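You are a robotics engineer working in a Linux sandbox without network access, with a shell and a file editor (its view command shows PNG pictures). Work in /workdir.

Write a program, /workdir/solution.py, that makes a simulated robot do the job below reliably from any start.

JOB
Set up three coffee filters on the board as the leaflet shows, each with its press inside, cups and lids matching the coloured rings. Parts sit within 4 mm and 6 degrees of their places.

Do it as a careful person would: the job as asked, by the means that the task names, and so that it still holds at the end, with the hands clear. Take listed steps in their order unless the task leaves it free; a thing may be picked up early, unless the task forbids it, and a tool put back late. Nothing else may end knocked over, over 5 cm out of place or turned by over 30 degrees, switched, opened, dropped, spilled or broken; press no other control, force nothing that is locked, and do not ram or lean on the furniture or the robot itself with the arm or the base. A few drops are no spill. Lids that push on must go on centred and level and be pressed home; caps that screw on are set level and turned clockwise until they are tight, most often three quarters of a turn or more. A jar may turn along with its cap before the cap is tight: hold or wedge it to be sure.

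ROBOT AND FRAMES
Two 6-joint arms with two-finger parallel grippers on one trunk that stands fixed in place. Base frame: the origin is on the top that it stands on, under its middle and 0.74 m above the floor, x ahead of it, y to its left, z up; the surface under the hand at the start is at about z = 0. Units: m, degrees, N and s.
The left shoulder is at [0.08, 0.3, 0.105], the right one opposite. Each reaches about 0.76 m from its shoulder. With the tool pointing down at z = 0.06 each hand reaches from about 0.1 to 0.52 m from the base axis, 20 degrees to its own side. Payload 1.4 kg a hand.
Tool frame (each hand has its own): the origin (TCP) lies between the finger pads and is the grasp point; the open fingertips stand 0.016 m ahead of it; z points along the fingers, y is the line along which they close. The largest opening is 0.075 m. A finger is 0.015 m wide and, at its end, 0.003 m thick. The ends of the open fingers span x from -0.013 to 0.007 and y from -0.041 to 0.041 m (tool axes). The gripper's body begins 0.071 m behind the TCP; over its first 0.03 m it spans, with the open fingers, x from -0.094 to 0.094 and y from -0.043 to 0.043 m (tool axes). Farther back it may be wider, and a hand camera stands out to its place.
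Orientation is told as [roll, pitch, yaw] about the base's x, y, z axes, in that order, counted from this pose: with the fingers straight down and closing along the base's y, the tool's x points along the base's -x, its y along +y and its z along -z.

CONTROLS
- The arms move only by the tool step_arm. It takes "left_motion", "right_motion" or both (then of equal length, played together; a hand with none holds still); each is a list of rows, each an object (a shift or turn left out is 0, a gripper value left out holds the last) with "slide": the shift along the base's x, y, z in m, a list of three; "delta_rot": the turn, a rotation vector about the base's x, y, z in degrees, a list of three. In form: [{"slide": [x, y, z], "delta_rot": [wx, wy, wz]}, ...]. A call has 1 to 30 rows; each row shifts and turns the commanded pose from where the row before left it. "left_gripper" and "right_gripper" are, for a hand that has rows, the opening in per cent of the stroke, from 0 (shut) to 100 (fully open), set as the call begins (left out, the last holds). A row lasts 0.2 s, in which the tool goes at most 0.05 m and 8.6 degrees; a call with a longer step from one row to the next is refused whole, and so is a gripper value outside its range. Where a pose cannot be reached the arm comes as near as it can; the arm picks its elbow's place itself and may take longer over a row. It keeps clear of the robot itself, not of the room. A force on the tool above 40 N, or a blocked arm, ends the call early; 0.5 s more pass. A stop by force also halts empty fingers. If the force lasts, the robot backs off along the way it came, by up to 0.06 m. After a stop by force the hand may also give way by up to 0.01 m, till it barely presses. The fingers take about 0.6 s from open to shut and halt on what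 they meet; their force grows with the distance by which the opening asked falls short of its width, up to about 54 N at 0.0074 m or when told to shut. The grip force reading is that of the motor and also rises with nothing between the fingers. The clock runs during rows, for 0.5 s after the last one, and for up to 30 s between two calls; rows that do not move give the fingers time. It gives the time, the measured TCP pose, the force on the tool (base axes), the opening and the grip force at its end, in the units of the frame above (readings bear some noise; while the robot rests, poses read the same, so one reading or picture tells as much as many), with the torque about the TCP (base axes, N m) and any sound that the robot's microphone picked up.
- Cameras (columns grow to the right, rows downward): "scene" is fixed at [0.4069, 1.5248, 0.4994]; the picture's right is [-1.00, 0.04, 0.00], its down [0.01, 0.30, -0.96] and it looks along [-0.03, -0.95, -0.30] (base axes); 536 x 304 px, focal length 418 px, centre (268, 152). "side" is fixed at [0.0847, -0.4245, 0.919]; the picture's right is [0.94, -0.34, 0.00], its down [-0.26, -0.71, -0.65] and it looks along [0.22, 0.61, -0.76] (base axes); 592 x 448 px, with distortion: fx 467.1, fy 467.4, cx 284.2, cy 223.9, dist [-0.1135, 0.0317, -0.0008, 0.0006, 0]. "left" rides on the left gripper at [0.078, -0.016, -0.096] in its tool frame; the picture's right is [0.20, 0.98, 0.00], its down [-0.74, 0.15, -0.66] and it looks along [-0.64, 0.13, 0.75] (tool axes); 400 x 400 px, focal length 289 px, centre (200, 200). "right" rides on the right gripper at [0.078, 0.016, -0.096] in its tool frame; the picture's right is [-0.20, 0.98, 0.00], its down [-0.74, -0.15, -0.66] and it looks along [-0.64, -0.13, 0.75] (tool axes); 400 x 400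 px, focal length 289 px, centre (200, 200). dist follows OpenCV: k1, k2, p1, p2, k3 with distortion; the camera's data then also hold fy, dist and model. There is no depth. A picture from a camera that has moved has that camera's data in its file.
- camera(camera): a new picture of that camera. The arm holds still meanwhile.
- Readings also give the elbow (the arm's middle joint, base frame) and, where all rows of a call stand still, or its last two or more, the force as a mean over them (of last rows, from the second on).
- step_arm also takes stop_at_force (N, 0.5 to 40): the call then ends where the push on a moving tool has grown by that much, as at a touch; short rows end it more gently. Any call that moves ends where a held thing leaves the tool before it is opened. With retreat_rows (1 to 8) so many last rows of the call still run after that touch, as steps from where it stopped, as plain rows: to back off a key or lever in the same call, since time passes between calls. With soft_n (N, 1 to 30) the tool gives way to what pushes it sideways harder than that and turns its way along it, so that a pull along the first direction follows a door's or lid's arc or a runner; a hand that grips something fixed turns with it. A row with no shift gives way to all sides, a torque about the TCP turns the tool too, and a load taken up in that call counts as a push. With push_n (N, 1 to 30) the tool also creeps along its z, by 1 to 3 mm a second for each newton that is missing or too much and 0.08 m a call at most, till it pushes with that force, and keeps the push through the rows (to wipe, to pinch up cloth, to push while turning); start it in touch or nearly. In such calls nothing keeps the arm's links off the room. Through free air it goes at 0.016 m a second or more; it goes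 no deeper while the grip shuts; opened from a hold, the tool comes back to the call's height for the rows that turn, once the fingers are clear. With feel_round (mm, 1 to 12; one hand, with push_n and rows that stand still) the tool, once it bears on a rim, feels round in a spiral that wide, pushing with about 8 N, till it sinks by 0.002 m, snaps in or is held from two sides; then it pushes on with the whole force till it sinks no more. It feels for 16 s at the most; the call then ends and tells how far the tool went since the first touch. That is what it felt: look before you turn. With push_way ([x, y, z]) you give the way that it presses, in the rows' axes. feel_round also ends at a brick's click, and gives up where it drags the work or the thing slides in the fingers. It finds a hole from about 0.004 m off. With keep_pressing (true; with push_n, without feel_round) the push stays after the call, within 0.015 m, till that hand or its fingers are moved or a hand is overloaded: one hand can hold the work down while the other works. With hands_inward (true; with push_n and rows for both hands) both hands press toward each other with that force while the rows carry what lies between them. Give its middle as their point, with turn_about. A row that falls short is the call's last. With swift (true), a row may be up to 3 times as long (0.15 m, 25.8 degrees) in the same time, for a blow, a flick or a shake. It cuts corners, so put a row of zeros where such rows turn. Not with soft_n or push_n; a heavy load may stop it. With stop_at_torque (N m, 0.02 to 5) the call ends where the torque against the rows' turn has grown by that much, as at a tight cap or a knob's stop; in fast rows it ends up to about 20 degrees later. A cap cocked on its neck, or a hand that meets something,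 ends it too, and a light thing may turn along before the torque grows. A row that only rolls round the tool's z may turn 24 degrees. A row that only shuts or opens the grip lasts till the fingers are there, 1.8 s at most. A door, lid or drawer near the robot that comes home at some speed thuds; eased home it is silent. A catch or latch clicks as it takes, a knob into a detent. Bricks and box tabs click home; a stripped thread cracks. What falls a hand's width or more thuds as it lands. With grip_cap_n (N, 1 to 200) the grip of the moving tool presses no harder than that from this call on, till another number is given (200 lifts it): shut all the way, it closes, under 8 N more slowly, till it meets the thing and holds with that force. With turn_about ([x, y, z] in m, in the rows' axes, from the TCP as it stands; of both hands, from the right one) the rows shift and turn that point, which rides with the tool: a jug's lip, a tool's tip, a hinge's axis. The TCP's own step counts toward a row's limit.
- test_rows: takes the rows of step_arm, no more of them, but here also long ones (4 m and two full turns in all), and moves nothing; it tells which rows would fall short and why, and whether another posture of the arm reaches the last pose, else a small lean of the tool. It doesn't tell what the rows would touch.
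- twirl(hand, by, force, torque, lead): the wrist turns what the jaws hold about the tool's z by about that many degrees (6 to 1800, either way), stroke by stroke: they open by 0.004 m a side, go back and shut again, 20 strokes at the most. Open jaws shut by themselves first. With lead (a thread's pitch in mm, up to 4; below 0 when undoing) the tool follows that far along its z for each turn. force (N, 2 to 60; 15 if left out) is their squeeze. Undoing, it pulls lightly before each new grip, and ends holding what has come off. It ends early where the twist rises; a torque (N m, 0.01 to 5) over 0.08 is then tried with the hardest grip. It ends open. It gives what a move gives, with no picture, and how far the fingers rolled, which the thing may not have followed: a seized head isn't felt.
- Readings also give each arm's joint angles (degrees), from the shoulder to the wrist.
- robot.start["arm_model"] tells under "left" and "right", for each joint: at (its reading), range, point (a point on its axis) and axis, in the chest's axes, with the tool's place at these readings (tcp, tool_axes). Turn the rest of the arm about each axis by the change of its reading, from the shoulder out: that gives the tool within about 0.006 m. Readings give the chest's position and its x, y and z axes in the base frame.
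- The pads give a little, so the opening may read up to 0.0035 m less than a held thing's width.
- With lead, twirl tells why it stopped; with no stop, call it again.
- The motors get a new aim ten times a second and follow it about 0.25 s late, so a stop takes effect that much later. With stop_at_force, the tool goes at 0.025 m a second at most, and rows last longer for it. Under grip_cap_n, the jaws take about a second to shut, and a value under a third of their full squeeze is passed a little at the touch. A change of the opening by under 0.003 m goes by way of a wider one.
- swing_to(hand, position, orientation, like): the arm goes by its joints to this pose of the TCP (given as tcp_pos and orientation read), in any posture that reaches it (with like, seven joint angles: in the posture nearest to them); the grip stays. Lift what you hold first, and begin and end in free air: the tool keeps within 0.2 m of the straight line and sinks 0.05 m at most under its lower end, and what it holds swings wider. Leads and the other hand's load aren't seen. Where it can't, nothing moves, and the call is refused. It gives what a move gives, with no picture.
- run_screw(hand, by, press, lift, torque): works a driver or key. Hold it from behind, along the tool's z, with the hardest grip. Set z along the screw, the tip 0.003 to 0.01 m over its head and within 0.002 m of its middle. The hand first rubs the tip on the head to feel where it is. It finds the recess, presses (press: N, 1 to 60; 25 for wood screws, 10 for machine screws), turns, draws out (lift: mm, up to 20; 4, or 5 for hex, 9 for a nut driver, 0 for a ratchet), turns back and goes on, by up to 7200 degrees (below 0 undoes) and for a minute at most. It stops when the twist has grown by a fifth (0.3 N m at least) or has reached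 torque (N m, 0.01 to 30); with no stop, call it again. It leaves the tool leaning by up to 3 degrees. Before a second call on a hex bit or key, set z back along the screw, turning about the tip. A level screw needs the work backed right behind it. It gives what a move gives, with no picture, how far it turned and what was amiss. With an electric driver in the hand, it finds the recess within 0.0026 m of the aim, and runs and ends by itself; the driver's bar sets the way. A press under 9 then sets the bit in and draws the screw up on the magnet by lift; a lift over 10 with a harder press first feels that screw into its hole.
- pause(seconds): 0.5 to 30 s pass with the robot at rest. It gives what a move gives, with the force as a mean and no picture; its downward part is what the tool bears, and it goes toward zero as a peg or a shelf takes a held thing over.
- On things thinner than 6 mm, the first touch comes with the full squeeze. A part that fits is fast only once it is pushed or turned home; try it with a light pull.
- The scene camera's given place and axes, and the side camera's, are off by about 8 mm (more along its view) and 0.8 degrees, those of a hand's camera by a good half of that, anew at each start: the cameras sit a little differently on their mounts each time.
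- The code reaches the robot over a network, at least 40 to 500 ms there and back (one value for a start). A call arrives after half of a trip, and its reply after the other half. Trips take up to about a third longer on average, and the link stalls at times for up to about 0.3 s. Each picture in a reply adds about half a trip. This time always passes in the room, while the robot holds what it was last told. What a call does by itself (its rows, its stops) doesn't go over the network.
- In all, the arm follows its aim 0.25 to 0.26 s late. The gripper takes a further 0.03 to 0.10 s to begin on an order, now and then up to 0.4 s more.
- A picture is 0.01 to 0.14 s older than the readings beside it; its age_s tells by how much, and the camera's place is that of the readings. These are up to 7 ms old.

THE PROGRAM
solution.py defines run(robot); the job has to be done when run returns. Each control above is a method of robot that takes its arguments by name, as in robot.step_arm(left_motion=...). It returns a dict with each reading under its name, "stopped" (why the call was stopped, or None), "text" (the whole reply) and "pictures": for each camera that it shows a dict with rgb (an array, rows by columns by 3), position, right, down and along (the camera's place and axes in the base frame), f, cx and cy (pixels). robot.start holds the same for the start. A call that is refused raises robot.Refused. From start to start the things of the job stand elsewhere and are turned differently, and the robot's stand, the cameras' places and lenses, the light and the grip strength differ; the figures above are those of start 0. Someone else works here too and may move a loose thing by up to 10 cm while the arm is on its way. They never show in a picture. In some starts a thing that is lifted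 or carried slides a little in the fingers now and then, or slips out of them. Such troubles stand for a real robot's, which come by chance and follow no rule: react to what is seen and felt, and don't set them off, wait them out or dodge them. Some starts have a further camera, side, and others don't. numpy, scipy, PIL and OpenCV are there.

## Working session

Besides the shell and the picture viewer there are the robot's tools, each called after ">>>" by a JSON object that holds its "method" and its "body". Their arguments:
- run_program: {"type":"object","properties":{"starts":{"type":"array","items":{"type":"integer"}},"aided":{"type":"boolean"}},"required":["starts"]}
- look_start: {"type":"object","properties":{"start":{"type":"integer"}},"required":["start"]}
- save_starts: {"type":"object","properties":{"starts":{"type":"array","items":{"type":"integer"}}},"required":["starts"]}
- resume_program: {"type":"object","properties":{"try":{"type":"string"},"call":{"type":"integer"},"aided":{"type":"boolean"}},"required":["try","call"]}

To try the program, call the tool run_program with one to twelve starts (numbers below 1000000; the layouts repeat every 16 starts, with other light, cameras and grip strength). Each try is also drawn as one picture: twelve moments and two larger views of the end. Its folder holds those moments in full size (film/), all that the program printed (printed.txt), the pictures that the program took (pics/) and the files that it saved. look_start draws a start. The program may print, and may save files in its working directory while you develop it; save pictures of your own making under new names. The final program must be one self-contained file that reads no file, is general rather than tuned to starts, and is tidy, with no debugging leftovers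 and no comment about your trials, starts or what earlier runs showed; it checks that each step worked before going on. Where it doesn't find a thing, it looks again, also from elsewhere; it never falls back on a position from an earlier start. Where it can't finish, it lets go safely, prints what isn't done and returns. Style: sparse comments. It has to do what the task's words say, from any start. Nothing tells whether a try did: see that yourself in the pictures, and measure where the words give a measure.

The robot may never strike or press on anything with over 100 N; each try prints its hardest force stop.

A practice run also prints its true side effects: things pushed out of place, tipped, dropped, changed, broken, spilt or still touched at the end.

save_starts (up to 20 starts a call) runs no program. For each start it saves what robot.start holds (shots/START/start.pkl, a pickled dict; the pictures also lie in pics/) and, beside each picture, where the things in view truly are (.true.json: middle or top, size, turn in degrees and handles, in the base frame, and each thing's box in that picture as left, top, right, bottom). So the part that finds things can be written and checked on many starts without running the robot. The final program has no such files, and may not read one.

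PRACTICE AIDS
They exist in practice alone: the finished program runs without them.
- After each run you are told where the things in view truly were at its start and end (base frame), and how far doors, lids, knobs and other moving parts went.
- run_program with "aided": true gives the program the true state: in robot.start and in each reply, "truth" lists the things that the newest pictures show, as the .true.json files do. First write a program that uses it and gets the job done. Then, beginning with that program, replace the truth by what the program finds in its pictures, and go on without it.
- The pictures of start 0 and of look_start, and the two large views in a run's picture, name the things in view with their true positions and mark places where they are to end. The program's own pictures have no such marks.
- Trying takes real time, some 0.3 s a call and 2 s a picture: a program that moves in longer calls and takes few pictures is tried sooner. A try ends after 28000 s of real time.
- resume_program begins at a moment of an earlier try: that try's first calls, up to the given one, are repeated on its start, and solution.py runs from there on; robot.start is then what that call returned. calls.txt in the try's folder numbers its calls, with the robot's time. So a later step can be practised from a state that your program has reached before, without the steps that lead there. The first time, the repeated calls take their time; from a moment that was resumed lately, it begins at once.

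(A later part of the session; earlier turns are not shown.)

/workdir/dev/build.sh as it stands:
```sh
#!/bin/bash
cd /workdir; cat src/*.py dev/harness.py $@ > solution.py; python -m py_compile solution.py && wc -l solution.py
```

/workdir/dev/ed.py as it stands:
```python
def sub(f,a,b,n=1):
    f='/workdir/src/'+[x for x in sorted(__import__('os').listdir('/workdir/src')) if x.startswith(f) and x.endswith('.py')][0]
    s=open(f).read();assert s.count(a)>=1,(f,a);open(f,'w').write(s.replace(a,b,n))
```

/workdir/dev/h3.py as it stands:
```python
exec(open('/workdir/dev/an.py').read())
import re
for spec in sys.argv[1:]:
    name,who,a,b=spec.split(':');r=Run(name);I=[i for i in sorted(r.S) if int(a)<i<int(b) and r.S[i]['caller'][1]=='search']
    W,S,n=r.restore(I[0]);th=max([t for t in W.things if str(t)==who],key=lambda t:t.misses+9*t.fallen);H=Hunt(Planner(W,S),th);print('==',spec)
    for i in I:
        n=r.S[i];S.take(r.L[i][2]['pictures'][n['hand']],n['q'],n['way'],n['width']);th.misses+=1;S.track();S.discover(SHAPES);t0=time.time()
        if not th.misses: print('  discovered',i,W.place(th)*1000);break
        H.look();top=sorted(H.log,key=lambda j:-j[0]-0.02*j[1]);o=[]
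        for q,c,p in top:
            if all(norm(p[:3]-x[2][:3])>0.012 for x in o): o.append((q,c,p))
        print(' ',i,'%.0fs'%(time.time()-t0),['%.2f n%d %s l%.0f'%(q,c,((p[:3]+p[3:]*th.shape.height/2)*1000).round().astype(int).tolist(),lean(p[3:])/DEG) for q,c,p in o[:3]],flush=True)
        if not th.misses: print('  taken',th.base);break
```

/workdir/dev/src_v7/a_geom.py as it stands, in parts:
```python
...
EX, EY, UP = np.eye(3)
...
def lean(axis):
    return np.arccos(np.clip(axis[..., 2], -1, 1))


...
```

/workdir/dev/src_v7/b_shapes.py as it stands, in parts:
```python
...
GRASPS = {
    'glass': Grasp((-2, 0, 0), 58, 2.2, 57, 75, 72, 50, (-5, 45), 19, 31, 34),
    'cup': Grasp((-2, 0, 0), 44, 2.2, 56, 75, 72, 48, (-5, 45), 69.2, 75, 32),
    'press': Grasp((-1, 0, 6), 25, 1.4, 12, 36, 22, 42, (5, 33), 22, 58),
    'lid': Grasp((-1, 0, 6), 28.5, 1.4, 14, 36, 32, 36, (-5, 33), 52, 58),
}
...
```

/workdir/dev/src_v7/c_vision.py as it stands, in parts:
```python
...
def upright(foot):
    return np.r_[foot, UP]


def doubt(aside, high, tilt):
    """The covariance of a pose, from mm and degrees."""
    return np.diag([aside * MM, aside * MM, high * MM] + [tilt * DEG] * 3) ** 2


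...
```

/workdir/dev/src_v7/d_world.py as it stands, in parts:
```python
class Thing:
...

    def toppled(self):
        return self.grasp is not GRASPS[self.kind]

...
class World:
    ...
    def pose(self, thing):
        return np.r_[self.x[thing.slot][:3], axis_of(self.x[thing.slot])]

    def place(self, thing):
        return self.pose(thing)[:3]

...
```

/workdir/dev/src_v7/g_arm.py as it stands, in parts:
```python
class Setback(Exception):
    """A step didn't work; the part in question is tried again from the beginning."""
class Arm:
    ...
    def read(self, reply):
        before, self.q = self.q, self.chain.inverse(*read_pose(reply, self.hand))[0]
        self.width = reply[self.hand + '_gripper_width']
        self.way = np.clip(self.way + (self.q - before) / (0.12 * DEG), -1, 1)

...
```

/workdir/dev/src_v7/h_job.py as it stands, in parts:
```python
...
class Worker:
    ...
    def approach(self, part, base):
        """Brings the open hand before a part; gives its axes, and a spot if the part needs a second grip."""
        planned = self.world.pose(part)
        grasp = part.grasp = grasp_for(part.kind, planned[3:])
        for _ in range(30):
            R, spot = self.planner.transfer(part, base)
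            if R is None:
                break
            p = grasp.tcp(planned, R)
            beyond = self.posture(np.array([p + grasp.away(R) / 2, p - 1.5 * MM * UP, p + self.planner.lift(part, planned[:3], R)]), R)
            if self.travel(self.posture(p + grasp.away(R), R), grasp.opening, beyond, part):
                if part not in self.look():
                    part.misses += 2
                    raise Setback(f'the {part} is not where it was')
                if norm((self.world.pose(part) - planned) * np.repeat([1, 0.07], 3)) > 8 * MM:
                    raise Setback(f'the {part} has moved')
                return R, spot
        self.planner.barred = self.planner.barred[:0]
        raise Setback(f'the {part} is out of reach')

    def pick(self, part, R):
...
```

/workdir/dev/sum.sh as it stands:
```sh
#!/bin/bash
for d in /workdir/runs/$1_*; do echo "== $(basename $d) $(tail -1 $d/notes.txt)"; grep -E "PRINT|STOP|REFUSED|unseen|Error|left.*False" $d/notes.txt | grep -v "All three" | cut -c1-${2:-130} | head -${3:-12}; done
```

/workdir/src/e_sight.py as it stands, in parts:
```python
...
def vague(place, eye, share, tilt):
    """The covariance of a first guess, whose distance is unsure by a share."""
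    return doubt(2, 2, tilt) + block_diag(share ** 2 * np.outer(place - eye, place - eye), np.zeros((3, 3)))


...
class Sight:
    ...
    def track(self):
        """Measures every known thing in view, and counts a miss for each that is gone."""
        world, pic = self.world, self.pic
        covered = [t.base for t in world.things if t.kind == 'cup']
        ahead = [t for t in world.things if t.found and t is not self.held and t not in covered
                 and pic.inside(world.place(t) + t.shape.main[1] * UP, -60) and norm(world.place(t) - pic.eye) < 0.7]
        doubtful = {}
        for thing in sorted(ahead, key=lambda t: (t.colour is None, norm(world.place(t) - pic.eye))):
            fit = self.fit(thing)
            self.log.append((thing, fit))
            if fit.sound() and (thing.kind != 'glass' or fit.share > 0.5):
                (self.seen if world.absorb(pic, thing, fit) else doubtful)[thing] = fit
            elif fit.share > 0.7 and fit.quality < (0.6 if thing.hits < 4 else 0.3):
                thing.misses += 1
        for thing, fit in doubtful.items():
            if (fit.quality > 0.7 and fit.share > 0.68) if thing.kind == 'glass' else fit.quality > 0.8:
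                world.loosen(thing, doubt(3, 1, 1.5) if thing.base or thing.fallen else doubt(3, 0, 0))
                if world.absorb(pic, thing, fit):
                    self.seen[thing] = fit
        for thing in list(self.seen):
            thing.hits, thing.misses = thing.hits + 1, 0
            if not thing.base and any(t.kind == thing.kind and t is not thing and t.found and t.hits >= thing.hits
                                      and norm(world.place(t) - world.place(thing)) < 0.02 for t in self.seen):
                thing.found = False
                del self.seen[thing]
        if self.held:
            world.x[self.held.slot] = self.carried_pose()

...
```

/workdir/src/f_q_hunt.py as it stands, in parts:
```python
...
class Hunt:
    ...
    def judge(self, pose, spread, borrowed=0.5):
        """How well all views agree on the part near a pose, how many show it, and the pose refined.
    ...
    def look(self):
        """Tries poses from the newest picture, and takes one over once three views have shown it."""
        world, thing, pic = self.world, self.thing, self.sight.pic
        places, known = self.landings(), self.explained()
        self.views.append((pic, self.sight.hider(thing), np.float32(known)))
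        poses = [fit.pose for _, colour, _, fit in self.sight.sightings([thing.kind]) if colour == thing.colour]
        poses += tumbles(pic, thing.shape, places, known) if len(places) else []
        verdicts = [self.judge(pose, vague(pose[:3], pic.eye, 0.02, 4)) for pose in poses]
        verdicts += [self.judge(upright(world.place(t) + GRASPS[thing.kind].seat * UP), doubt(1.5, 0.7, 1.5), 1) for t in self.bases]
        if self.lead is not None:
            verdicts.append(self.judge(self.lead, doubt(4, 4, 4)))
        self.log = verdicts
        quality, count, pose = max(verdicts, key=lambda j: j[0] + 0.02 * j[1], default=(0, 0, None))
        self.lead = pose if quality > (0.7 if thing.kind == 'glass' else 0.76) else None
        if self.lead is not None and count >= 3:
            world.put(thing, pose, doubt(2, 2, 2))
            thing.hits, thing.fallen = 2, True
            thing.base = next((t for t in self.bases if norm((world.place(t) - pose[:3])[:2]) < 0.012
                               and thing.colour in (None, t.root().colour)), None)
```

```bash
cd /workdir; cat > /tmp/e.py <<'E'
exec(open('/workdir/dev/ed.py').read())
sub('f_q','''        verdicts = [self.judge(pose, vague(pose[:3], pic.eye, 0.02, 4)) for pose in poses]
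        verdicts += [self.judge(upright(world.place(t) + GRASPS[thing.kind].seat * UP), doubt(1.5, 0.7, 1.5), 1) for t in self.bases]
        if self.lead is not None:
            verdicts.append(self.judge(self.lead, doubt(4, 4, 4)))
        self.log = verdicts
''','''        guesses = [(pose, vague(pose[:3], pic.eye, 0.02, 4)) for pose in poses]
        guesses += [(pose, doubt(4, 4, 4)) for pose in (self.lead, world.pose(thing)) if pose is not None]
        in_seats = [self.judge(upright(world.place(t) + GRASPS[thing.kind].seat * UP), doubt(1.5, 0.7, 1.5), 1) for t in self.bases]
        verdicts = [v for v in in_seats if v[0] > 0.85] or in_seats + [self.judge(*guess) for guess in guesses]
        self.log = verdicts
''')
sub('f_q',''', default=(0, 0, None))''',')')
sub('e','''        ahead = [t for t in world.things if t.found and t is not self.held and t not in covered
''','''        ahead = [t for t in world.things if t.found and not t.lost() and t is not self.held and t not in covered
''')
sub('d','''    def toppled(self):''','''    def lost(self):
        return self.fallen and self.misses > 1

    def toppled(self):''')
E
python /tmp/e.py; export OMP_NUM_THREADS=1 OPENBLAS_NUM_THREADS=1
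(timeout 560 python dev/h3.py '023_start0:press:322:333' '023_start2:press:331:341' '023_start9:glass:42:80' '023_start9:green cup:318:328' '023_start0:red cup:124:134'  > /tmp/o1.txt 2>&1 &
timeout 560 python dev/h3.py '023_start11:glass:93:127' '023_start3:glass:86:105' '023_start7:red cup:111:122' '023_start5:red lid:336:345'  '023_start5:press:255:264' > /tmp/o2.txt 2>&1 ; wait); cut -c1-150 /tmp/o1.txt /tmp/o2.txt
```

```text
== 023_start0:press:322:333
  325 6s ['0.97 n1 [461, 281, 124] l2']
  328 6s ['0.91 n2 [461, 281, 124] l0']
  331 10s ['0.90 n3 [461, 281, 124] l1']
  taken red cup
== 023_start2:press:331:341
  334 8s ['0.99 n1 [304, 136, 124] l0']
  337 8s ['0.99 n2 [304, 136, 124] l0']
  340 10s ['0.98 n3 [304, 136, 124] l1']
  taken green cup
== 023_start9:glass:42:80
  45 4s ['0.91 n1 [322, -57, 64] l1', '0.72 n1 [327, -44, 52] l15', '0.71 n1 [328, -40, 57] l28']
  51 5s ['0.95 n2 [325, -59, 66] l1', '0.80 n2 [428, -174, 50] l28', '0.79 n1 [425, -173, 51] l14']
  57 9s ['0.98 n3 [326, -60, 66] l1', '0.72 n3 [326, -60, 79] l177', '0.69 n2 [425, -171, 55] l8']
  taken None
== 023_start9:green cup:318:328
  321 8s ['0.95 n1 [511, -278, 125] l1', '0.78 n1 [525, -275, 90] l33', '0.71 n1 [524, -277, 109] l14']
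  324 7s ['0.93 n2 [512, -278, 125] l2', '0.70 n2 [523, -281, 89] l29', '0.60 n2 [523, -280, 106] l12']
  327 11s ['0.93 n3 [512, -278, 124] l1', '0.56 n3 [527, -285, 73] l38', '0.49 n3 [533, -287, 65] l160']
  taken None
== 023_start0:red cup:124:134
  127 5s ['0.97 n1 [442, 289, 122] l1', '0.52 n1 [455, 284, 116] l4', '0.00 n1 [387, 207, 117] l0']
  130 9s ['0.95 n2 [442, 289, 121] l1', '0.33 n1 [461, 281, 117] l0', '0.00 n2 [452, 291, 51] l168']
  133 11s ['0.95 n3 [442, 289, 121] l1', '0.54 n3 [450, 285, 116] l5', '0.00 n3 [449, 299, 68] l27']
  taken None
== 023_start11:glass:93:127
  96 6s ['0.85 n1 [392, -292, 56] l1', '0.73 n1 [392, -291, 92] l160', '0.69 n1 [409, -302, 54] l27']
  102 6s ['0.90 n2 [389, -291, 63] l0', '0.66 n2 [389, -292, 84] l179', '0.54 n2 [416, -269, 53] l47']
  105 11s ['0.92 n3 [389, -291, 65] l0', '0.63 n3 [388, -292, 78] l180', '0.45 n1 [366, -428, 40] l12']
  taken None
== 023_start3:glass:86:105
  89 7s ['0.93 n1 [315, 135, 56] l1']
  92 7s ['0.97 n2 [315, 135, 56] l1']
  98 7s ['0.96 n3 [315, 135, 56] l1']
  taken green ring
== 023_start7:red cup:111:122
  114 5s ['0.99 n1 [124, 38, 30] l0', '0.46 n1 [108, 49, 61] l30', '0.39 n1 [107, 34, 44] l48']
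  117 7s ['0.99 n2 [124, 38, 30] l0', '0.42 n1 [107, 35, 41] l36', '0.38 n2 [139, 56, 43] l13']
== 023_start5:red lid:336:345
  339 8s ['1.00 n1 [378, -375, 13] l4', '0.63 n1 [447, -281, 62] l71', '0.41 n1 [463, -303, 61] l72']
== 023_start5:press:255:264
  258 6s ['1.00 n1 [368, -272, 10] l144', '0.99 n1 [366, -276, 16] l1', '0.00 n1 [481, -301, 27] l72']
```

```bash
cd /workdir; cat > /tmp/e.py <<'E'
exec(open('/workdir/dev/ed.py').read())
sub('f_q','''max(verdicts, key=lambda j: j[0] + 0.02 * j[1])''','''max(verdicts, key=lambda v: v[0] + 0.02 * (v[1] - lean(v[2][3:])))''')
sub('h','''        self.planner.barred = self.planner.barred[:0]
        raise Setback(f'the {part} is out of reach')''','''        self.planner.barred = self.planner.barred[:0]
        part.misses += 2
        raise Setback(f'the {part} is out of reach')''')
E
python /tmp/e.py; sed -n 82,110p src/f_q_hunt.py; grep -n "misses" src/*.py | wc -l
```

```text
                    break
                if qualities[-1] > 0.45:
                    H, S = fit.rows, spread
                    gain = S @ H.T @ np.linalg.inv(H @ (S + doubt(1, 1, 0.5)) @ H.T + np.eye(len(H)))
                    pose, spread = pose + gain @ (fit.values + H @ (fit.pose - pose)), S - gain @ H @ S
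        pose = np.r_[pose[:3], axis_of(pose)]
        return np.mean(qualities) if qualities and self.possible(pose) else 0, len(qualities), pose

    def look(self):
        """Tries poses from the newest picture, and takes one over once three views have shown it."""
        world, thing, pic = self.world, self.thing, self.sight.pic
        places, known = self.landings(), self.explained()
        self.views.append((pic, self.sight.hider(thing), np.float32(known)))
        poses = [fit.pose for _, colour, _, fit in self.sight.sightings([thing.kind]) if colour == thing.colour]
        poses += tumbles(pic, thing.shape, places, known) if len(places) else []
        guesses = [(pose, vague(pose[:3], pic.eye, 0.02, 4)) for pose in poses]
        guesses += [(pose, doubt(4, 4, 4)) for pose in (self.lead, world.pose(thing)) if pose is not None]
        in_seats = [self.judge(upright(world.place(t) + GRASPS[thing.kind].seat * UP), doubt(1.5, 0.7, 1.5), 1) for t in self.bases]
        verdicts = [v for v in in_seats if v[0] > 0.85] or in_seats + [self.judge(*guess) for guess in guesses]
        self.log = verdicts
        quality, count, pose = max(verdicts, key=lambda v: v[0] + 0.02 * (v[1] - lean(v[2][3:])))
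        self.lead = pose if quality > (0.7 if thing.kind == 'glass' else 0.76) else None
        if self.lead is not None and count >= 3:
            world.put(thing, pose, doubt(2, 2, 2))
            thing.hits, thing.fallen = 2, True
            thing.base = next((t for t in self.bases if norm((world.place(t) - pose[:3])[:2]) < 0.012
                               and thing.colour in (None, t.root().colour)), None)
28
```

```bash
cd /workdir; cat > /tmp/e.py <<'E'
exec(open('/workdir/dev/ed.py').read())
sub('d','''        return self.fallen and self.misses > 1''','''        return self.fallen and not self.base and self.misses > 1''')
E
python /tmp/e.py; cat dev/par.sh; dev/build.sh; du -sh runs; df -h /workdir | tail -1
```

```text
#!/bin/bash
cd /workdir; export OMP_NUM_THREADS=1 OPENBLAS_NUM_THREADS=1
python dev/mock.py "$1" $3 > /tmp/m1.txt 2>&1 & python dev/mock.py "$2" $3 > /tmp/m2.txt 2>&1; wait; cat /tmp/m1.txt /tmp/m2.txt | grep -v "All three" | uniq -c | cut -c1-160
1933 solution.py
6.3G	runs
/dev/vda        252G  7.8G   74G  10% /
```

>>> {"method": "run_program", "body": {"starts": [58,59,60,61,62,63,64,65,66,67,68,69]}}

```text
start 58: the program ran to its end; ended at 684 s after 377 calls; force stops 0; side effects: none; picture: runs/024_start58/film.png
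truly, at the start (base frame, m): milk glass middle [0.054, -0.095, 0.038], turned -41.0 degrees; red filter cup middle [0.435, -0.625, 0.029], turned -73.0 degrees; filter press middle [0.214, -0.347, 0.014], turned -34.0 degrees; red filter lid middle [0.273, -0.437, 0.014], turned -37.0 degrees; milk glass middle [0.572, -0.36, 0.038], turned -7.0 degrees; gold filter cup middle [0.13, 0.057, 0.029], turned -52.0 degrees; filter press middle [0.255, -0.291, 0.014], turned -46.0 degrees; gold filter lid middle [0.483, -0.457, 0.014], turned -58.0 degrees; milk glass middle [0.219, -0.062, 0.038], turned -24.0 degrees; green filter cup middle [0.563, -0.575, 0.029], turned -52.0 degrees; filter press middle [0.17, -0.25, 0.014], turned -39.0 degrees; green filter lid middle [0.151, -0.145, 0.014], turned -30.0 degrees; leaflet middle [0.572, 0.031, 0.133], turned -44.0 degrees; coffee board middle [0.357, -0.251, 0.016], turned -45.0 degrees
truly, at the end (base frame, m): milk glass middle [0.431, -0.325, 0.057], turned -162.0 degrees; red filter cup middle [0.283, -0.177, 0.117], turned 1.0 degrees; filter press middle [0.358, -0.252, 0.124], turned 24.0 degrees; red filter lid middle [0.284, -0.178, 0.154], turned 29.0 degrees; milk glass middle [0.358, -0.251, 0.057], turned -25.0 degrees; gold filter cup middle [0.358, -0.251, 0.117], turned -114.0 degrees; filter press middle [0.283, -0.177, 0.124], turned -60.0 degrees; gold filter lid middle [0.359, -0.25, 0.154], turned -27.0 degrees; milk glass middle [0.283, -0.177, 0.057], turned -49.0 degrees; green filter cup middle [0.431, -0.325, 0.117], turned -26.0 degrees; filter press middle [0.43, -0.325, 0.124], turned -12.0 degrees; green filter lid middle [0.431, -0.325, 0.154], turned -75.0 degrees; coffee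 board middle [0.357, -0.251, 0.016], turned -45.0 degrees; lamp oil bottle middle [0.004, 0.711, 0.103], turned -23.0 degrees
377 All three filters are set up.

start 59: the program ran to its end; ended at 693 s after 379 calls; force stops 0; side effects: none; picture: runs/024_start59/film.png
truly, at the start (base frame, m): milk glass middle [0.016, -0.106, 0.038], turned -50.0 degrees; red filter cup middle [0.517, -0.5, 0.029], turned -62.0 degrees; filter press middle [0.237, -0.239, 0.014], turned -47.0 degrees; red filter lid middle [0.318, -0.374, 0.014], turned -68.0 degrees; milk glass middle [0.545, -0.303, 0.038], turned -32.0 degrees; gold filter cup middle [0.124, 0.057, 0.029], turned -36.0 degrees; filter press middle [0.277, -0.296, 0.014], turned -42.0 degrees; gold filter lid middle [0.378, -0.445, 0.014], turned -31.0 degrees; milk glass middle [0.222, 0.021, 0.038], turned -46.0 degrees; green filter cup middle [0.635, -0.436, 0.029], turned -76.0 degrees; filter press middle [0.171, -0.206, 0.014], turned -43.0 degrees; green filter lid middle [0.11, -0.135, 0.014], turned -69.0 degrees; leaflet middle [0.527, 0.027, 0.133], turned -25.0 degrees
truly, at the end (base frame, m): milk glass middle [0.431, -0.255, 0.057], turned -141.0 degrees; red filter cup middle [0.283, -0.106, 0.117], turned 5.0 degrees; filter press middle [0.283, -0.106, 0.124], turned 0.0 degrees; red filter lid middle [0.283, -0.105, 0.154], turned -9.0 degrees; milk glass middle [0.357, -0.18, 0.057], turned -5.0 degrees; gold filter cup middle [0.358, -0.18, 0.117], turned -79.0 degrees; filter press middle [0.357, -0.179, 0.124], turned -8.0 degrees; gold filter lid middle [0.358, -0.179, 0.154], turned 17.0 degrees; milk glass middle [0.282, -0.105, 0.057], turned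 -68.0 degrees; green filter cup middle [0.432, -0.254, 0.117], turned -65.0 degrees; filter press middle [0.431, -0.254, 0.124], turned -43.0 degrees; green filter lid middle [0.432, -0.253, 0.154], turned -82.0 degrees; coffee board middle [0.357, -0.18, 0.016], turned -45.0 degrees; leaflet middle [0.527, 0.027, 0.133], turned -25.0 degrees; lamp oil bottle middle [0.004, 0.781, 0.103], turned -23.0 degrees
342 the green lid is not between the fingers
379 All three filters are set up.

start 60: the program ran to its end; ended at 756 s after 439 calls; force stops 0; side effects: none; picture: runs/024_start60/film.png
truly, at the start (base frame, m): milk glass middle [0.523, 0.512, 0.038], turned -167.0 degrees; red filter cup middle [0.051, 0.142, 0.029], turned -117.0 degrees; filter press middle [0.353, 0.311, 0.014], turned -163.0 degrees; red filter lid middle [0.228, 0.179, 0.014], turned -132.0 degrees; milk glass middle [0.348, -0.066, 0.038], turned -97.0 degrees; gold filter cup middle [0.749, 0.373, 0.029], turned -136.0 degrees; filter press middle [0.315, 0.226, 0.014], turned -121.0 degrees; gold filter lid middle [0.194, 0.07, 0.014], turned -148.0 degrees; milk glass middle [0.621, 0.282, 0.038], turned -126.0 degrees; green filter cup middle [0.153, -0.038, 0.029], turned -100.0 degrees; filter press middle [0.428, 0.346, 0.014], turned -125.0 degrees; green filter lid middle [0.583, 0.397, 0.014], turned -121.0 degrees; coffee board middle [0.421, 0.173, 0.016], turned -135.0 degrees; condensed milk tin middle [0.4, -0.456, 0.043], turned -117.0 degrees; roast coffee tin middle [0.329, -0.527, 0.043], turned -113.0 degrees; leaflet middle [0.654, -0.133, 0.133], turned -134.0 degrees
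truly, at the end (base frame, m): milk glass middle [0.347, 0.098, 0.057], turned 132.0 degrees; red filter cup middle [0.495, 0.248, 0.117], turned -63.0 degrees; filter press middle [0.348, 0.098, 0.124], turned 159.0 degrees; red filter lid middle [0.495, 0.247, 0.154], turned -99.0 degrees; milk glass middle [0.422, 0.173, 0.057], turned -69.0 degrees; gold filter cup middle [0.421, 0.173, 0.117], turned -162.0 degrees; filter press middle [0.422, 0.173, 0.124], turned -124.0 degrees; gold filter lid middle [0.422, 0.173, 0.154], turned -106.0 degrees; milk glass middle [0.495, 0.248, 0.057], turned -131.0 degrees; green filter cup middle [0.348, 0.098, 0.117], turned -60.0 degrees; filter press middle [0.495, 0.248, 0.124], turned -155.0 degrees; green filter lid middle [0.348, 0.099, 0.154], turned -168.0 degrees; roast coffee tin middle [0.329, -0.527, 0.043], turned -113.0 degrees; condensed milk tin middle [0.4, -0.456, 0.043], turned -117.0 degrees; coffee board middle [0.421, 0.173, 0.016], turned -135.0 degrees; peppercorn tin middle [0.067, -0.788, 0.043], turned -157.0 degrees
351 the red lid is not where it was
439 All three filters are set up.

start 61: the program ran to its end; ended at 731 s after 374 calls; force stops 0; side effects: none; picture: runs/024_start61/film.png
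truly, at the start (base frame, m): milk glass middle [0.063, -0.155, 0.038], turned -31.0 degrees; red filter cup middle [0.509, -0.531, 0.029], turned -47.0 degrees; filter press middle [0.244, -0.251, 0.014], turned -53.0 degrees; red filter lid middle [0.369, -0.346, 0.014], turned -45.0 degrees; milk glass middle [0.551, -0.334, 0.038], turned -45.0 degrees; gold filter cup middle [0.117, 0.091, 0.029], turned -23.0 degrees; filter press middle [0.312, -0.298, 0.014], turned -50.0 degrees; gold filter lid middle [0.43, -0.441, 0.014], turned -40.0 degrees; milk glass middle [0.192, 0.004, 0.038], turned -46.0 degrees; green filter cup middle [0.648, -0.397, 0.029], turned -56.0 degrees; filter press middle [0.181, -0.172, 0.014], turned -43.0 degrees; green filter lid middle [0.111, -0.094, 0.014], turned -43.0 degrees; coffee board middle [0.357, -0.18, 0.016], turned -45.0 degrees; leaflet middle [0.608, 0.019, 0.133], turned -45.0 degrees
truly, at the end (base frame, m): milk glass middle [0.431, -0.254, 0.057], turned -96.0 degrees; red filter cup middle [0.283, -0.106, 0.117], turned 24.0 degrees; filter press middle [0.432, -0.255, 0.124], turned -43.0 degrees; red filter lid middle [0.284, -0.106, 0.154], turned -34.0 degrees; milk glass middle [0.358, -0.18, 0.057], turned -8.0 degrees; gold filter cup middle [0.357, -0.18, 0.117], turned -88.0 degrees; filter press middle [0.356, -0.179, 0.124], turned -28.0 degrees; gold filter lid middle [0.357, -0.18, 0.154], turned 5.0 degrees; milk glass middle [0.283, -0.107, 0.057], turned -71.0 degrees; green filter cup middle [0.431, -0.254, 0.117], turned -19.0 degrees; filter press middle [0.283, -0.107, 0.124], turned -25.0 degrees; green filter lid middle [0.432, -0.254, 0.154], turned -111.0 degrees; coffee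 board middle [0.357, -0.18, 0.016], turned -45.0 degrees; leaflet middle [0.608, 0.019, 0.133], turned -45.0 degrees; lamp oil bottle middle [0.004, 0.781, 0.103], turned -23.0 degrees
374 All three filters are set up.

start 62: the program ran to its end; ended at 743 s after 367 calls; force stops 0; side effects: none; picture: runs/024_start62/film.png
truly, at the start (base frame, m): milk glass middle [0.474, 0.488, 0.038], turned -153.0 degrees; red filter cup middle [0.084, 0.15, 0.029], turned -132.0 degrees; filter press middle [0.333, 0.247, 0.014], turned -131.0 degrees; red filter lid middle [0.211, 0.126, 0.014], turned -157.0 degrees; milk glass middle [0.244, -0.048, 0.038], turned -131.0 degrees; gold filter cup middle [0.655, 0.345, 0.029], turned -139.0 degrees; filter press middle [0.261, 0.2, 0.014], turned -142.0 degrees; gold filter lid middle [0.123, 0.036, 0.014], turned -168.0 degrees; milk glass middle [0.547, 0.298, 0.038], turned -143.0 degrees; green filter cup middle [0.137, -0.119, 0.029], turned -128.0 degrees; filter press middle [0.295, 0.325, 0.014], turned -158.0 degrees; green filter lid middle [0.45, 0.374, 0.014], turned -141.0 degrees; coffee board middle [0.385, 0.138, 0.016], turned -135.0 degrees; condensed milk tin middle [0.364, -0.491, 0.043], turned -117.0 degrees; roast coffee tin middle [0.293, -0.562, 0.043], turned -113.0 degrees; leaflet middle [0.58, -0.054, 0.133], turned -125.0 degrees
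truly, at the end (base frame, m): milk glass middle [0.312, 0.063, 0.057], turned 140.0 degrees; red filter cup middle [0.46, 0.212, 0.117], turned -93.0 degrees; filter press middle [0.46, 0.212, 0.124], turned -118.0 degrees; red filter lid middle [0.461, 0.212, 0.154], turned -120.0 degrees; milk glass middle [0.385, 0.138, 0.057], turned -95.0 degrees; gold filter cup middle [0.386, 0.138, 0.117], turned -169.0 degrees; filter press middle [0.386, 0.138, 0.124], turned -142.0 degrees; gold filter lid middle [0.386, 0.138, 0.154], turned -117.0 degrees; milk glass middle [0.46, 0.211, 0.057], turned -156.0 degrees; green filter cup middle [0.312, 0.063, 0.117], turned -91.0 degrees; filter press middle [0.312, 0.064, 0.124], turned 152.0 degrees; green filter lid middle [0.313, 0.062, 0.154], turned 165.0 degrees; roast coffee tin middle [0.293, -0.562, 0.043], turned -113.0 degrees; condensed milk tin middle [0.364, -0.491, 0.043], turned -117.0 degrees; coffee board middle [0.385, 0.138, 0.016], turned -135.0 degrees
23 the glass is not where it was
367 All three filters are set up.

start 63: the program ran to its end; ended at 597 s after 350 calls; force stops 0; side effects: none; picture: runs/024_start63/film.png
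truly, at the start (base frame, m): milk glass middle [0.497, 0.513, 0.038], turned -145.0 degrees; red filter cup middle [0.016, 0.174, 0.029], turned -139.0 degrees; filter press middle [0.316, 0.346, 0.014], turned -146.0 degrees; red filter lid middle [0.215, 0.19, 0.014], turned -131.0 degrees; milk glass middle [0.269, -0.005, 0.038], turned -158.0 degrees; gold filter cup middle [0.637, 0.32, 0.029], turned -108.0 degrees; filter press middle [0.249, 0.305, 0.014], turned -134.0 degrees; gold filter lid middle [0.141, 0.09, 0.014], turned -146.0 degrees; milk glass middle [0.536, 0.371, 0.038], turned -147.0 degrees; green filter cup middle [0.212, -0.126, 0.029], turned -132.0 degrees; filter press middle [0.378, 0.396, 0.014], turned -122.0 degrees; green filter lid middle [0.449, 0.442, 0.014], turned -142.0 degrees; coffee board middle [0.385, 0.209, 0.016], turned -135.0 degrees; condensed milk tin middle [0.364, -0.421, 0.043], turned -117.0 degrees; roast coffee tin middle [0.293, -0.491, 0.043], turned -113.0 degrees; leaflet middle [0.637, -0.002, 0.133], turned -148.0 degrees
truly, at the end (base frame, m): milk glass middle [0.311, 0.134, 0.057], turned 157.0 degrees; red filter cup middle [0.46, 0.282, 0.117], turned 19.0 degrees; filter press middle [0.386, 0.208, 0.124], turned -171.0 degrees; red filter lid middle [0.46, 0.282, 0.154], turned -117.0 degrees; milk glass middle [0.385, 0.208, 0.057], turned -118.0 degrees; gold filter cup middle [0.386, 0.209, 0.117], turned -101.0 degrees; filter press middle [0.311, 0.135, 0.124], turned 171.0 degrees; gold filter lid middle [0.386, 0.208, 0.154], turned -92.0 degrees; milk glass middle [0.459, 0.283, 0.057], turned -158.0 degrees; green filter cup middle [0.311, 0.135, 0.117], turned -124.0 degrees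; filter press middle [0.46, 0.281, 0.124], turned -143.0 degrees; green filter lid middle [0.31, 0.135, 0.154], turned 165.0 degrees; roast coffee tin middle [0.293, -0.491, 0.043], turned -113.0 degrees; condensed milk tin middle [0.364, -0.421, 0.043], turned -117.0 degrees; coffee board middle [0.385, 0.209, 0.016], turned -135.0 degrees; peppercorn tin middle [0.032, -0.753, 0.043], turned -157.0 degrees
350 All three filters are set up.

start 64: the program ran to its end; ended at 627 s after 379 calls; force stops 0; side effects: none; picture: runs/024_start64/film.png
truly, at the start (base frame, m): milk glass middle [0.412, 0.58, 0.038], turned -125.0 degrees; red filter cup middle [0.223, 0.058, 0.029], turned -134.0 degrees; filter press middle [0.299, 0.34, 0.014], turned -118.0 degrees; red filter lid middle [0.219, 0.21, 0.014], turned -133.0 degrees; milk glass middle [0.262, -0.047, 0.038], turned -143.0 degrees; gold filter cup middle [0.638, 0.337, 0.029], turned -161.0 degrees; filter press middle [0.264, 0.269, 0.014], turned -139.0 degrees; gold filter lid middle [0.163, 0.125, 0.014], turned -125.0 degrees; milk glass middle [0.531, 0.382, 0.038], turned -145.0 degrees; green filter cup middle [0.127, -0.067, 0.029], turned -144.0 degrees; filter press middle [0.342, 0.411, 0.014], turned -119.0 degrees; green filter lid middle [0.465, 0.471, 0.014], turned -138.0 degrees; coffee board middle [0.385, 0.209, 0.016], turned -135.0 degrees; condensed milk tin middle [0.364, -0.421, 0.043], turned -117.0 degrees; roast coffee tin middle [0.293, -0.491, 0.043], turned -113.0 degrees; leaflet middle [0.676, 0.03, 0.133], turned -139.0 degrees
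truly, at the end (base frame, m): milk glass middle [0.31, 0.135, 0.057], turned 163.0 degrees; red filter cup middle [0.461, 0.283, 0.117], turned -76.0 degrees; filter press middle [0.46, 0.282, 0.124], turned -129.0 degrees; red filter lid middle [0.461, 0.283, 0.154], turned -131.0 degrees; milk glass middle [0.386, 0.208, 0.057], turned -114.0 degrees; gold filter cup middle [0.387, 0.208, 0.117], turned -161.0 degrees; filter press middle [0.387, 0.208, 0.124], turned -156.0 degrees; gold filter lid middle [0.387, 0.208, 0.154], turned -92.0 degrees; milk glass middle [0.461, 0.283, 0.057], turned -141.0 degrees; green filter cup middle [0.311, 0.134, 0.117], turned -98.0 degrees; filter press middle [0.311, 0.133, 0.124], turned -174.0 degrees; green filter lid middle [0.312, 0.134, 0.154], turned 165.0 degrees; roast coffee tin middle [0.293, -0.491, 0.043], turned -113.0 degrees; condensed milk tin middle [0.364, -0.421, 0.043], turned -117.0 degrees; coffee board middle [0.385, 0.209, 0.016], turned -135.0 degrees; peppercorn tin middle [0.032, -0.753, 0.043], turned -157.0 degrees
29 the glass is not where it was
379 All three filters are set up.

start 65: the program ran to its end; ended at 688 s after 348 calls; force stops 0; side effects: none; picture: runs/024_start65/film.png
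truly, at the start (base frame, m): milk glass middle [0.394, 0.479, 0.038], turned -167.0 degrees; red filter cup middle [0.054, 0.132, 0.029], turned -148.0 degrees; filter press middle [0.319, 0.268, 0.014], turned -140.0 degrees; red filter lid middle [0.206, 0.144, 0.014], turned -161.0 degrees; milk glass middle [0.278, -0.069, 0.038], turned -146.0 degrees; gold filter cup middle [0.637, 0.399, 0.029], turned -157.0 degrees; filter press middle [0.268, 0.205, 0.014], turned -150.0 degrees; gold filter lid middle [0.18, 0.004, 0.014], turned -135.0 degrees; milk glass middle [0.58, 0.281, 0.038], turned -164.0 degrees; green filter cup middle [0.177, -0.133, 0.029], turned -146.0 degrees; filter press middle [0.376, 0.324, 0.014], turned -132.0 degrees; green filter lid middle [0.499, 0.394, 0.014], turned -138.0 degrees; condensed milk tin middle [0.364, -0.491, 0.043], turned -117.0 degrees; roast coffee tin middle [0.293, -0.562, 0.043], turned -113.0 degrees; leaflet middle [0.658, -0.048, 0.133], turned -123.0 degrees; coffee board middle [0.385, 0.138, 0.016], turned -135.0 degrees
truly, at the end (base frame, m): milk glass middle [0.312, 0.063, 0.057], turned 121.0 degrees; red filter cup middle [0.46, 0.212, 0.117], turned -97.0 degrees; filter press middle [0.312, 0.064, 0.124], turned -176.0 degrees; red filter lid middle [0.459, 0.212, 0.154], turned -135.0 degrees; milk glass middle [0.386, 0.137, 0.057], turned -114.0 degrees; gold filter cup middle [0.386, 0.137, 0.117], turned 166.0 degrees; filter press middle [0.387, 0.137, 0.124], turned -151.0 degrees; gold filter lid middle [0.386, 0.137, 0.154], turned -94.0 degrees; milk glass middle [0.46, 0.212, 0.057], turned -175.0 degrees; green filter cup middle [0.312, 0.063, 0.117], turned -114.0 degrees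; filter press middle [0.459, 0.212, 0.124], turned -148.0 degrees; green filter lid middle [0.312, 0.063, 0.154], turned 166.0 degrees; roast coffee tin middle [0.293, -0.562, 0.043], turned -113.0 degrees; condensed milk tin middle [0.364, -0.491, 0.043], turned -117.0 degrees; coffee board middle [0.385, 0.138, 0.016], turned -135.0 degrees
348 All three filters are set up.

start 66: the program ran to its end; ended at 630 s after 366 calls; force stops 0; side effects: none; picture: runs/024_start66/film.png
truly, at the start (base frame, m): milk glass middle [0.345, 0.504, 0.038], turned -164.0 degrees; red filter cup middle [0.073, 0.067, 0.029], turned -137.0 degrees; filter press middle [0.305, 0.351, 0.014], turned -143.0 degrees; red filter lid middle [0.181, 0.229, 0.014], turned -121.0 degrees; milk glass middle [0.256, 0.006, 0.038], turned -138.0 degrees; gold filter cup middle [0.542, 0.495, 0.029], turned -117.0 degrees; filter press middle [0.288, 0.27, 0.014], turned -137.0 degrees; gold filter lid middle [0.106, 0.175, 0.014], turned -140.0 degrees; milk glass middle [0.556, 0.359, 0.038], turned -142.0 degrees; green filter cup middle [0.143, -0.065, 0.029], turned -139.0 degrees; filter press middle [0.382, 0.378, 0.014], turned -121.0 degrees; green filter lid middle [0.441, 0.435, 0.014], turned -142.0 degrees; coffee board middle [0.385, 0.209, 0.016], turned -135.0 degrees; condensed milk tin middle [0.364, -0.421, 0.043], turned -117.0 degrees; leaflet middle [0.566, -0.049, 0.133], turned -136.0 degrees
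truly, at the end (base frame, m): milk glass middle [0.311, 0.134, 0.057], turned 126.0 degrees; red filter cup middle [0.46, 0.283, 0.117], turned -10.0 degrees; filter press middle [0.311, 0.134, 0.124], turned 171.0 degrees; red filter lid middle [0.46, 0.282, 0.154], turned -127.0 degrees; milk glass middle [0.385, 0.209, 0.057], turned -97.0 degrees; gold filter cup middle [0.385, 0.209, 0.117], turned -156.0 degrees; filter press middle [0.386, 0.209, 0.124], turned -145.0 degrees; gold filter lid middle [0.386, 0.209, 0.154], turned -113.0 degrees; milk glass middle [0.46, 0.283, 0.057], turned -151.0 degrees; green filter cup middle [0.311, 0.134, 0.117], turned -95.0 degrees; filter press middle [0.46, 0.282, 0.124], turned -143.0 degrees; green filter lid middle [0.311, 0.134, 0.154], turned 164.0 degrees; roast coffee tin middle [0.293, -0.491, 0.043], turned -113.0 degrees; condensed milk tin middle [0.364, -0.421, 0.043], turned -117.0 degrees; coffee board middle [0.385, 0.209, 0.016], turned -135.0 degrees
366 All three filters are set up.

start 67: the program ran to its end; ended at 741 s after 382 calls; force stops 0; side effects: none; picture: runs/024_start67/film.png
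truly, at the start (base frame, m): milk glass middle [0.481, 0.548, 0.038], turned -163.0 degrees; red filter cup middle [0.046, 0.097, 0.029], turned -129.0 degrees; filter press middle [0.329, 0.314, 0.014], turned -143.0 degrees; red filter lid middle [0.184, 0.234, 0.014], turned -158.0 degrees; milk glass middle [0.298, -0.024, 0.038], turned -132.0 degrees; gold filter cup middle [0.604, 0.509, 0.029], turned -119.0 degrees; filter press middle [0.286, 0.249, 0.014], turned -139.0 degrees; gold filter lid middle [0.142, 0.136, 0.014], turned -141.0 degrees; milk glass middle [0.556, 0.354, 0.038], turned -123.0 degrees; green filter cup middle [0.146, -0.052, 0.029], turned -141.0 degrees; filter press middle [0.29, 0.397, 0.014], turned -114.0 degrees; green filter lid middle [0.451, 0.45, 0.014], turned -142.0 degrees; coffee board middle [0.385, 0.209, 0.016], turned -135.0 degrees; condensed milk tin middle [0.364, -0.421, 0.043], turned -117.0 degrees; roast coffee tin middle [0.293, -0.491, 0.043], turned -113.0 degrees; leaflet middle [0.633, -0.011, 0.133], turned -137.0 degrees
truly, at the end (base frame, m): milk glass middle [0.312, 0.134, 0.057], turned 134.0 degrees; red filter cup middle [0.46, 0.283, 0.117], turned -11.0 degrees; filter press middle [0.459, 0.283, 0.124], turned -158.0 degrees; red filter lid middle [0.46, 0.283, 0.154], turned -169.0 degrees; milk glass middle [0.385, 0.209, 0.057], turned -102.0 degrees; gold filter cup middle [0.385, 0.209, 0.117], turned -156.0 degrees; filter press middle [0.386, 0.209, 0.124], turned -156.0 degrees; gold filter lid middle [0.386, 0.209, 0.154], turned -113.0 degrees; milk glass middle [0.46, 0.283, 0.057], turned -132.0 degrees; green filter cup middle [0.313, 0.134, 0.117], turned -95.0 degrees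; filter press middle [0.312, 0.134, 0.124], turned -169.0 degrees; green filter lid middle [0.313, 0.133, 0.154], turned 164.0 degrees; roast coffee tin middle [0.293, -0.491, 0.043], turned -113.0 degrees; coffee board middle [0.385, 0.209, 0.016], turned -135.0 degrees; condensed milk tin middle [0.364, -0.421, 0.043], turned -117.0 degrees; leaflet middle [0.633, -0.011, 0.133], turned -137.0 degrees
382 All three filters are set up.

start 68: the program ran to its end; ended at 707 s after 401 calls; force stops 0; side effects: none; picture: runs/024_start68/film.png
truly, at the start (base frame, m): milk glass middle [0.478, 0.529, 0.038], turned -141.0 degrees; red filter cup middle [0.052, 0.148, 0.029], turned -116.0 degrees; filter press middle [0.319, 0.335, 0.014], turned -138.0 degrees; red filter lid middle [0.206, 0.22, 0.014], turned -114.0 degrees; milk glass middle [0.226, 0.018, 0.038], turned -129.0 degrees; gold filter cup middle [0.713, 0.384, 0.029], turned -169.0 degrees; filter press middle [0.295, 0.261, 0.014], turned -130.0 degrees; gold filter lid middle [0.113, 0.111, 0.014], turned -125.0 degrees; milk glass middle [0.572, 0.232, 0.038], turned -115.0 degrees; green filter cup middle [0.295, -0.057, 0.029], turned -131.0 degrees; filter press middle [0.395, 0.372, 0.014], turned -125.0 degrees; green filter lid middle [0.345, 0.447, 0.014], turned -121.0 degrees; coffee board middle [0.385, 0.209, 0.016], turned -135.0 degrees; condensed milk tin middle [0.364, -0.421, 0.043], turned -117.0 degrees; roast coffee tin middle [0.293, -0.491, 0.043], turned -113.0 degrees; leaflet middle [0.663, -0.006, 0.133], turned -137.0 degrees
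truly, at the end (base frame, m): milk glass middle [0.311, 0.135, 0.057], turned 159.0 degrees; red filter cup middle [0.46, 0.283, 0.117], turned -27.0 degrees; filter press middle [0.312, 0.134, 0.124], turned -178.0 degrees; red filter lid middle [0.461, 0.283, 0.154], turned -115.0 degrees; milk glass middle [0.385, 0.208, 0.057], turned -86.0 degrees; gold filter cup middle [0.385, 0.208, 0.117], turned -174.0 degrees; filter press middle [0.385, 0.207, 0.124], turned -131.0 degrees; gold filter lid middle [0.386, 0.208, 0.154], turned -84.0 degrees; milk glass middle [0.46, 0.284, 0.057], turned -77.0 degrees; green filter cup middle [0.312, 0.134, 0.117], turned -118.0 degrees; filter press middle [0.46, 0.283, 0.124], turned -104.0 degrees; green filter lid middle [0.312, 0.134, 0.154], turned -180.0 degrees; roast coffee tin middle [0.293, -0.491, 0.043], turned -113.0 degrees; condensed milk tin middle [0.364, -0.421, 0.043], turned -117.0 degrees; coffee board middle [0.385, 0.209, 0.016], turned -135.0 degrees; peppercorn tin middle [0.032, -0.753, 0.043], turned -157.0 degrees
109 the red cup is not where it was
159 the gold cup slipped out
401 All three filters are set up.

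start 69: the program ran to its end; ended at 726 s after 404 calls; force stops 0; side effects: none; picture: runs/024_start69/film.png
truly, at the start (base frame, m): milk glass middle [0.088, -0.127, 0.038], turned -41.0 degrees; red filter cup middle [0.555, -0.509, 0.029], turned -13.0 degrees; filter press middle [0.286, -0.265, 0.014], turned -38.0 degrees; red filter lid middle [0.36, -0.375, 0.014], turned -27.0 degrees; milk glass middle [0.603, -0.322, 0.038], turned -66.0 degrees; gold filter cup middle [0.135, 0.044, 0.029], turned -37.0 degrees; filter press middle [0.386, -0.287, 0.014], turned -41.0 degrees; gold filter lid middle [0.474, -0.416, 0.014], turned -50.0 degrees; milk glass middle [0.292, -0.004, 0.038], turned -29.0 degrees; green filter cup middle [0.699, -0.427, 0.029], turned -34.0 degrees; filter press middle [0.224, -0.219, 0.014], turned -24.0 degrees; green filter lid middle [0.198, -0.048, 0.014], turned -48.0 degrees; leaflet middle [0.571, 0.152, 0.133], turned -58.0 degrees; coffee board middle [0.428, -0.18, 0.016], turned -45.0 degrees
truly, at the end (base frame, m): milk glass middle [0.501, -0.254, 0.057], turned -93.0 degrees; red filter cup middle [0.354, -0.106, 0.117], turned 44.0 degrees; filter press middle [0.501, -0.254, 0.124], turned -40.0 degrees; red filter lid middle [0.355, -0.105, 0.154], turned 21.0 degrees; milk glass middle [0.428, -0.179, 0.057], turned -30.0 degrees; gold filter cup middle [0.429, -0.179, 0.117], turned -97.0 degrees; filter press middle [0.428, -0.178, 0.124], turned -11.0 degrees; gold filter lid middle [0.43, -0.179, 0.154], turned -16.0 degrees; milk glass middle [0.354, -0.106, 0.057], turned -52.0 degrees; green filter cup middle [0.502, -0.254, 0.117], turned -3.0 degrees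; filter press middle [0.354, -0.106, 0.124], turned 3.0 degrees; green filter lid middle [0.502, -0.254, 0.154], turned -103.0 degrees; coffee board middle [0.428, -0.18, 0.016], turned -45.0 degrees; lamp oil bottle middle [0.074, 0.781, 0.103], turned -23.0 degrees
65 the glass slipped out
404 All three filters are set up.
```

View /workdir/runs/024_start68/film.png

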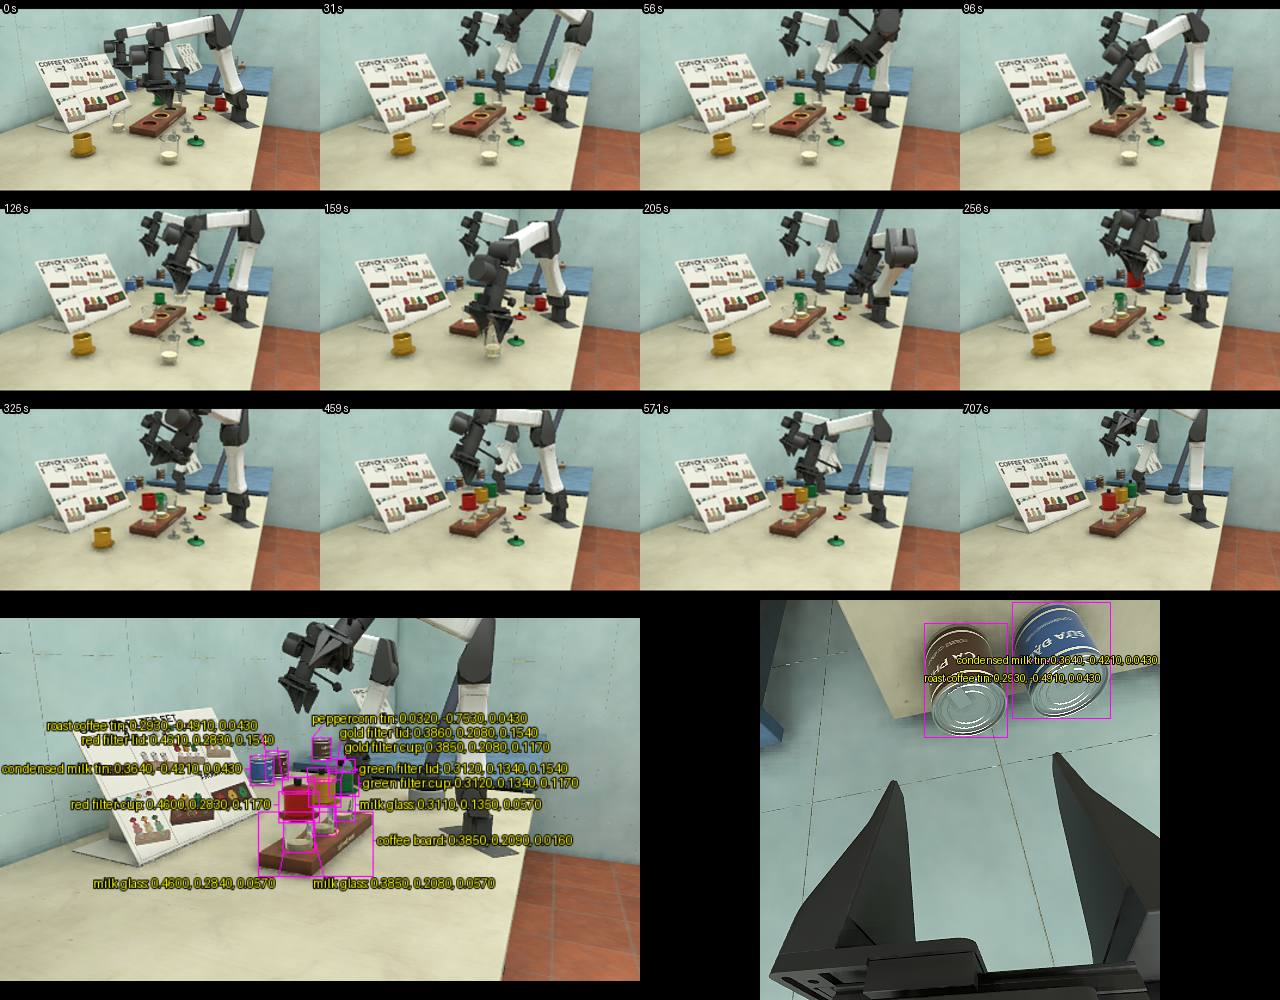

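```bash
cd /workdir; dev/sum.sh 024; echo; grep -A14 "slipped" runs/024_start68/notes.txt | cut -c1-150;  echo; grep -B3 -A16 "slipped" runs/024_start69/notes.txt | cut -c1-150
```

```text
== 024_start58 377 t684 END wall 1032 cpu 123
255 t466 left press [-0.1, -0.7, -0.0] False 0.0
== 024_start59 379 t692 END wall 1068 cpu 107
342 t624 PRINT the green lid is not between the fingers
== 024_start60 439 t756 END wall 1194 cpu 163
351 t604 PRINT the red lid is not where it was
== 024_start61 374 t730 END wall 1060 cpu 111
== 024_start62 367 t743 END wall 1073 cpu 111
23 t62 PRINT the glass is not where it was
== 024_start63 350 t596 END wall 923 cpu 98
== 024_start64 379 t627 END wall 991 cpu 122
29 t66 PRINT the glass is not where it was
== 024_start65 348 t687 END wall 998 cpu 100
280 t544 inspect unseen press
== 024_start66 366 t630 END wall 968 cpu 104
== 024_start67 382 t740 END wall 1089 cpu 111
== 024_start68 401 t706 END wall 1108 cpu 149
109 t205 PRINT the red cup is not where it was
158 t300 STOP stopped in row 13 (left hand): the held thing left the tool; the commanded pose is now the measured one []
159 t301 PRINT the gold cup slipped out
== 024_start69 404 t726 END wall 1167 cpu 151
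64 t134 STOP stopped in row 9 (right hand): the held thing left the tool; the commanded pose is now the measured one []
65 t134 PRINT the glass slipped out
287 t538 left press [0.2, 1.2, 0.0] False 0.0
314 t582 left press [-0.7, 0.1, -0.0] False 0.0
323 t594 inspect unseen press press

159 t301 PRINT the gold cup slipped out
159 t301 search gold cup
162 t307 hunt gold cup 9 3 None [(np.float64(1.0), 1, [657.0, 357.0, 1.0], 0)]
162 t307 search gold cup
165 t316 hunt gold cup 9 4 None [(np.float64(0.99), 2, [656.0, 356.0, -1.0], 1)]
165 t316 search gold cup
168 t327 hunt gold cup 2 0 None [(np.float64(0.99), 3, [659.0, 357.0, -2.0], 1)]
174 t350 grasp gold cup [-1.4, 0.8, -1.0]
189 t375 hover gold cup [-0.4, -0.5, -1.3] True
190 t375 hover gold cup [-0.3, -0.5, -1.2] True
192 t379 sunk gold cup [0.6, -0.3, 0.6]
193 t379 down gold cup [0.6, -0.1, 0.6] True 1.1
196 t384 left gold cup [-0.8, -0.1, -0.3] True 0.3
202 t395 grasp green cup [0.1, 0.6, -2.0]
216 t416 hover green cup [0.5, -0.3, 0.7] True

51 t110 left glass [0.8, 0.2, -0.6] True 0.1
58 t122 grasp glass [0.5, -0.3, 0.1]
64 t134 STOP stopped in row 9 (right hand): the held thing left the tool; the commanded pose is now the measured one []
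65 t134 PRINT the glass slipped out
65 t134 search glass
68 t141 hunt glass 9 3 None [(np.float64(0.78), 1, [577.0, -354.0, 1.0], 0)]
68 t141 search glass
71 t153 hunt glass 9 4 None [(np.float64(0.8), 2, [578.0, -356.0, -1.0], 0)]
71 t153 search glass
74 t165 hunt glass 2 0 None [(np.float64(0.8), 3, [579.0, -356.0, -2.0], 0)]
79 t190 grasp glass [0.2, 0.1, -0.7]
92 t213 hover glass [0.2, -0.2, -0.9] True
93 t213 hover glass [0.5, -0.4, -0.9] True
94 t216 sunk glass [-1.5, 0.1, 7.3]
95 t218 deep glass [0.1, 0.7, 2.4]
98 t220 down glass [0.3, 1.1, 0.2] True 0.2
101 t225 left glass [1.1, 1.2, -0.6] True 0.1
107 t238 grasp glass [-0.8, -0.6, -1.0]
119 t259 hover glass [-0.2, 0.0, 0.1] True
120 t259 hover glass [-0.3, -0.5, 0.4] True
```

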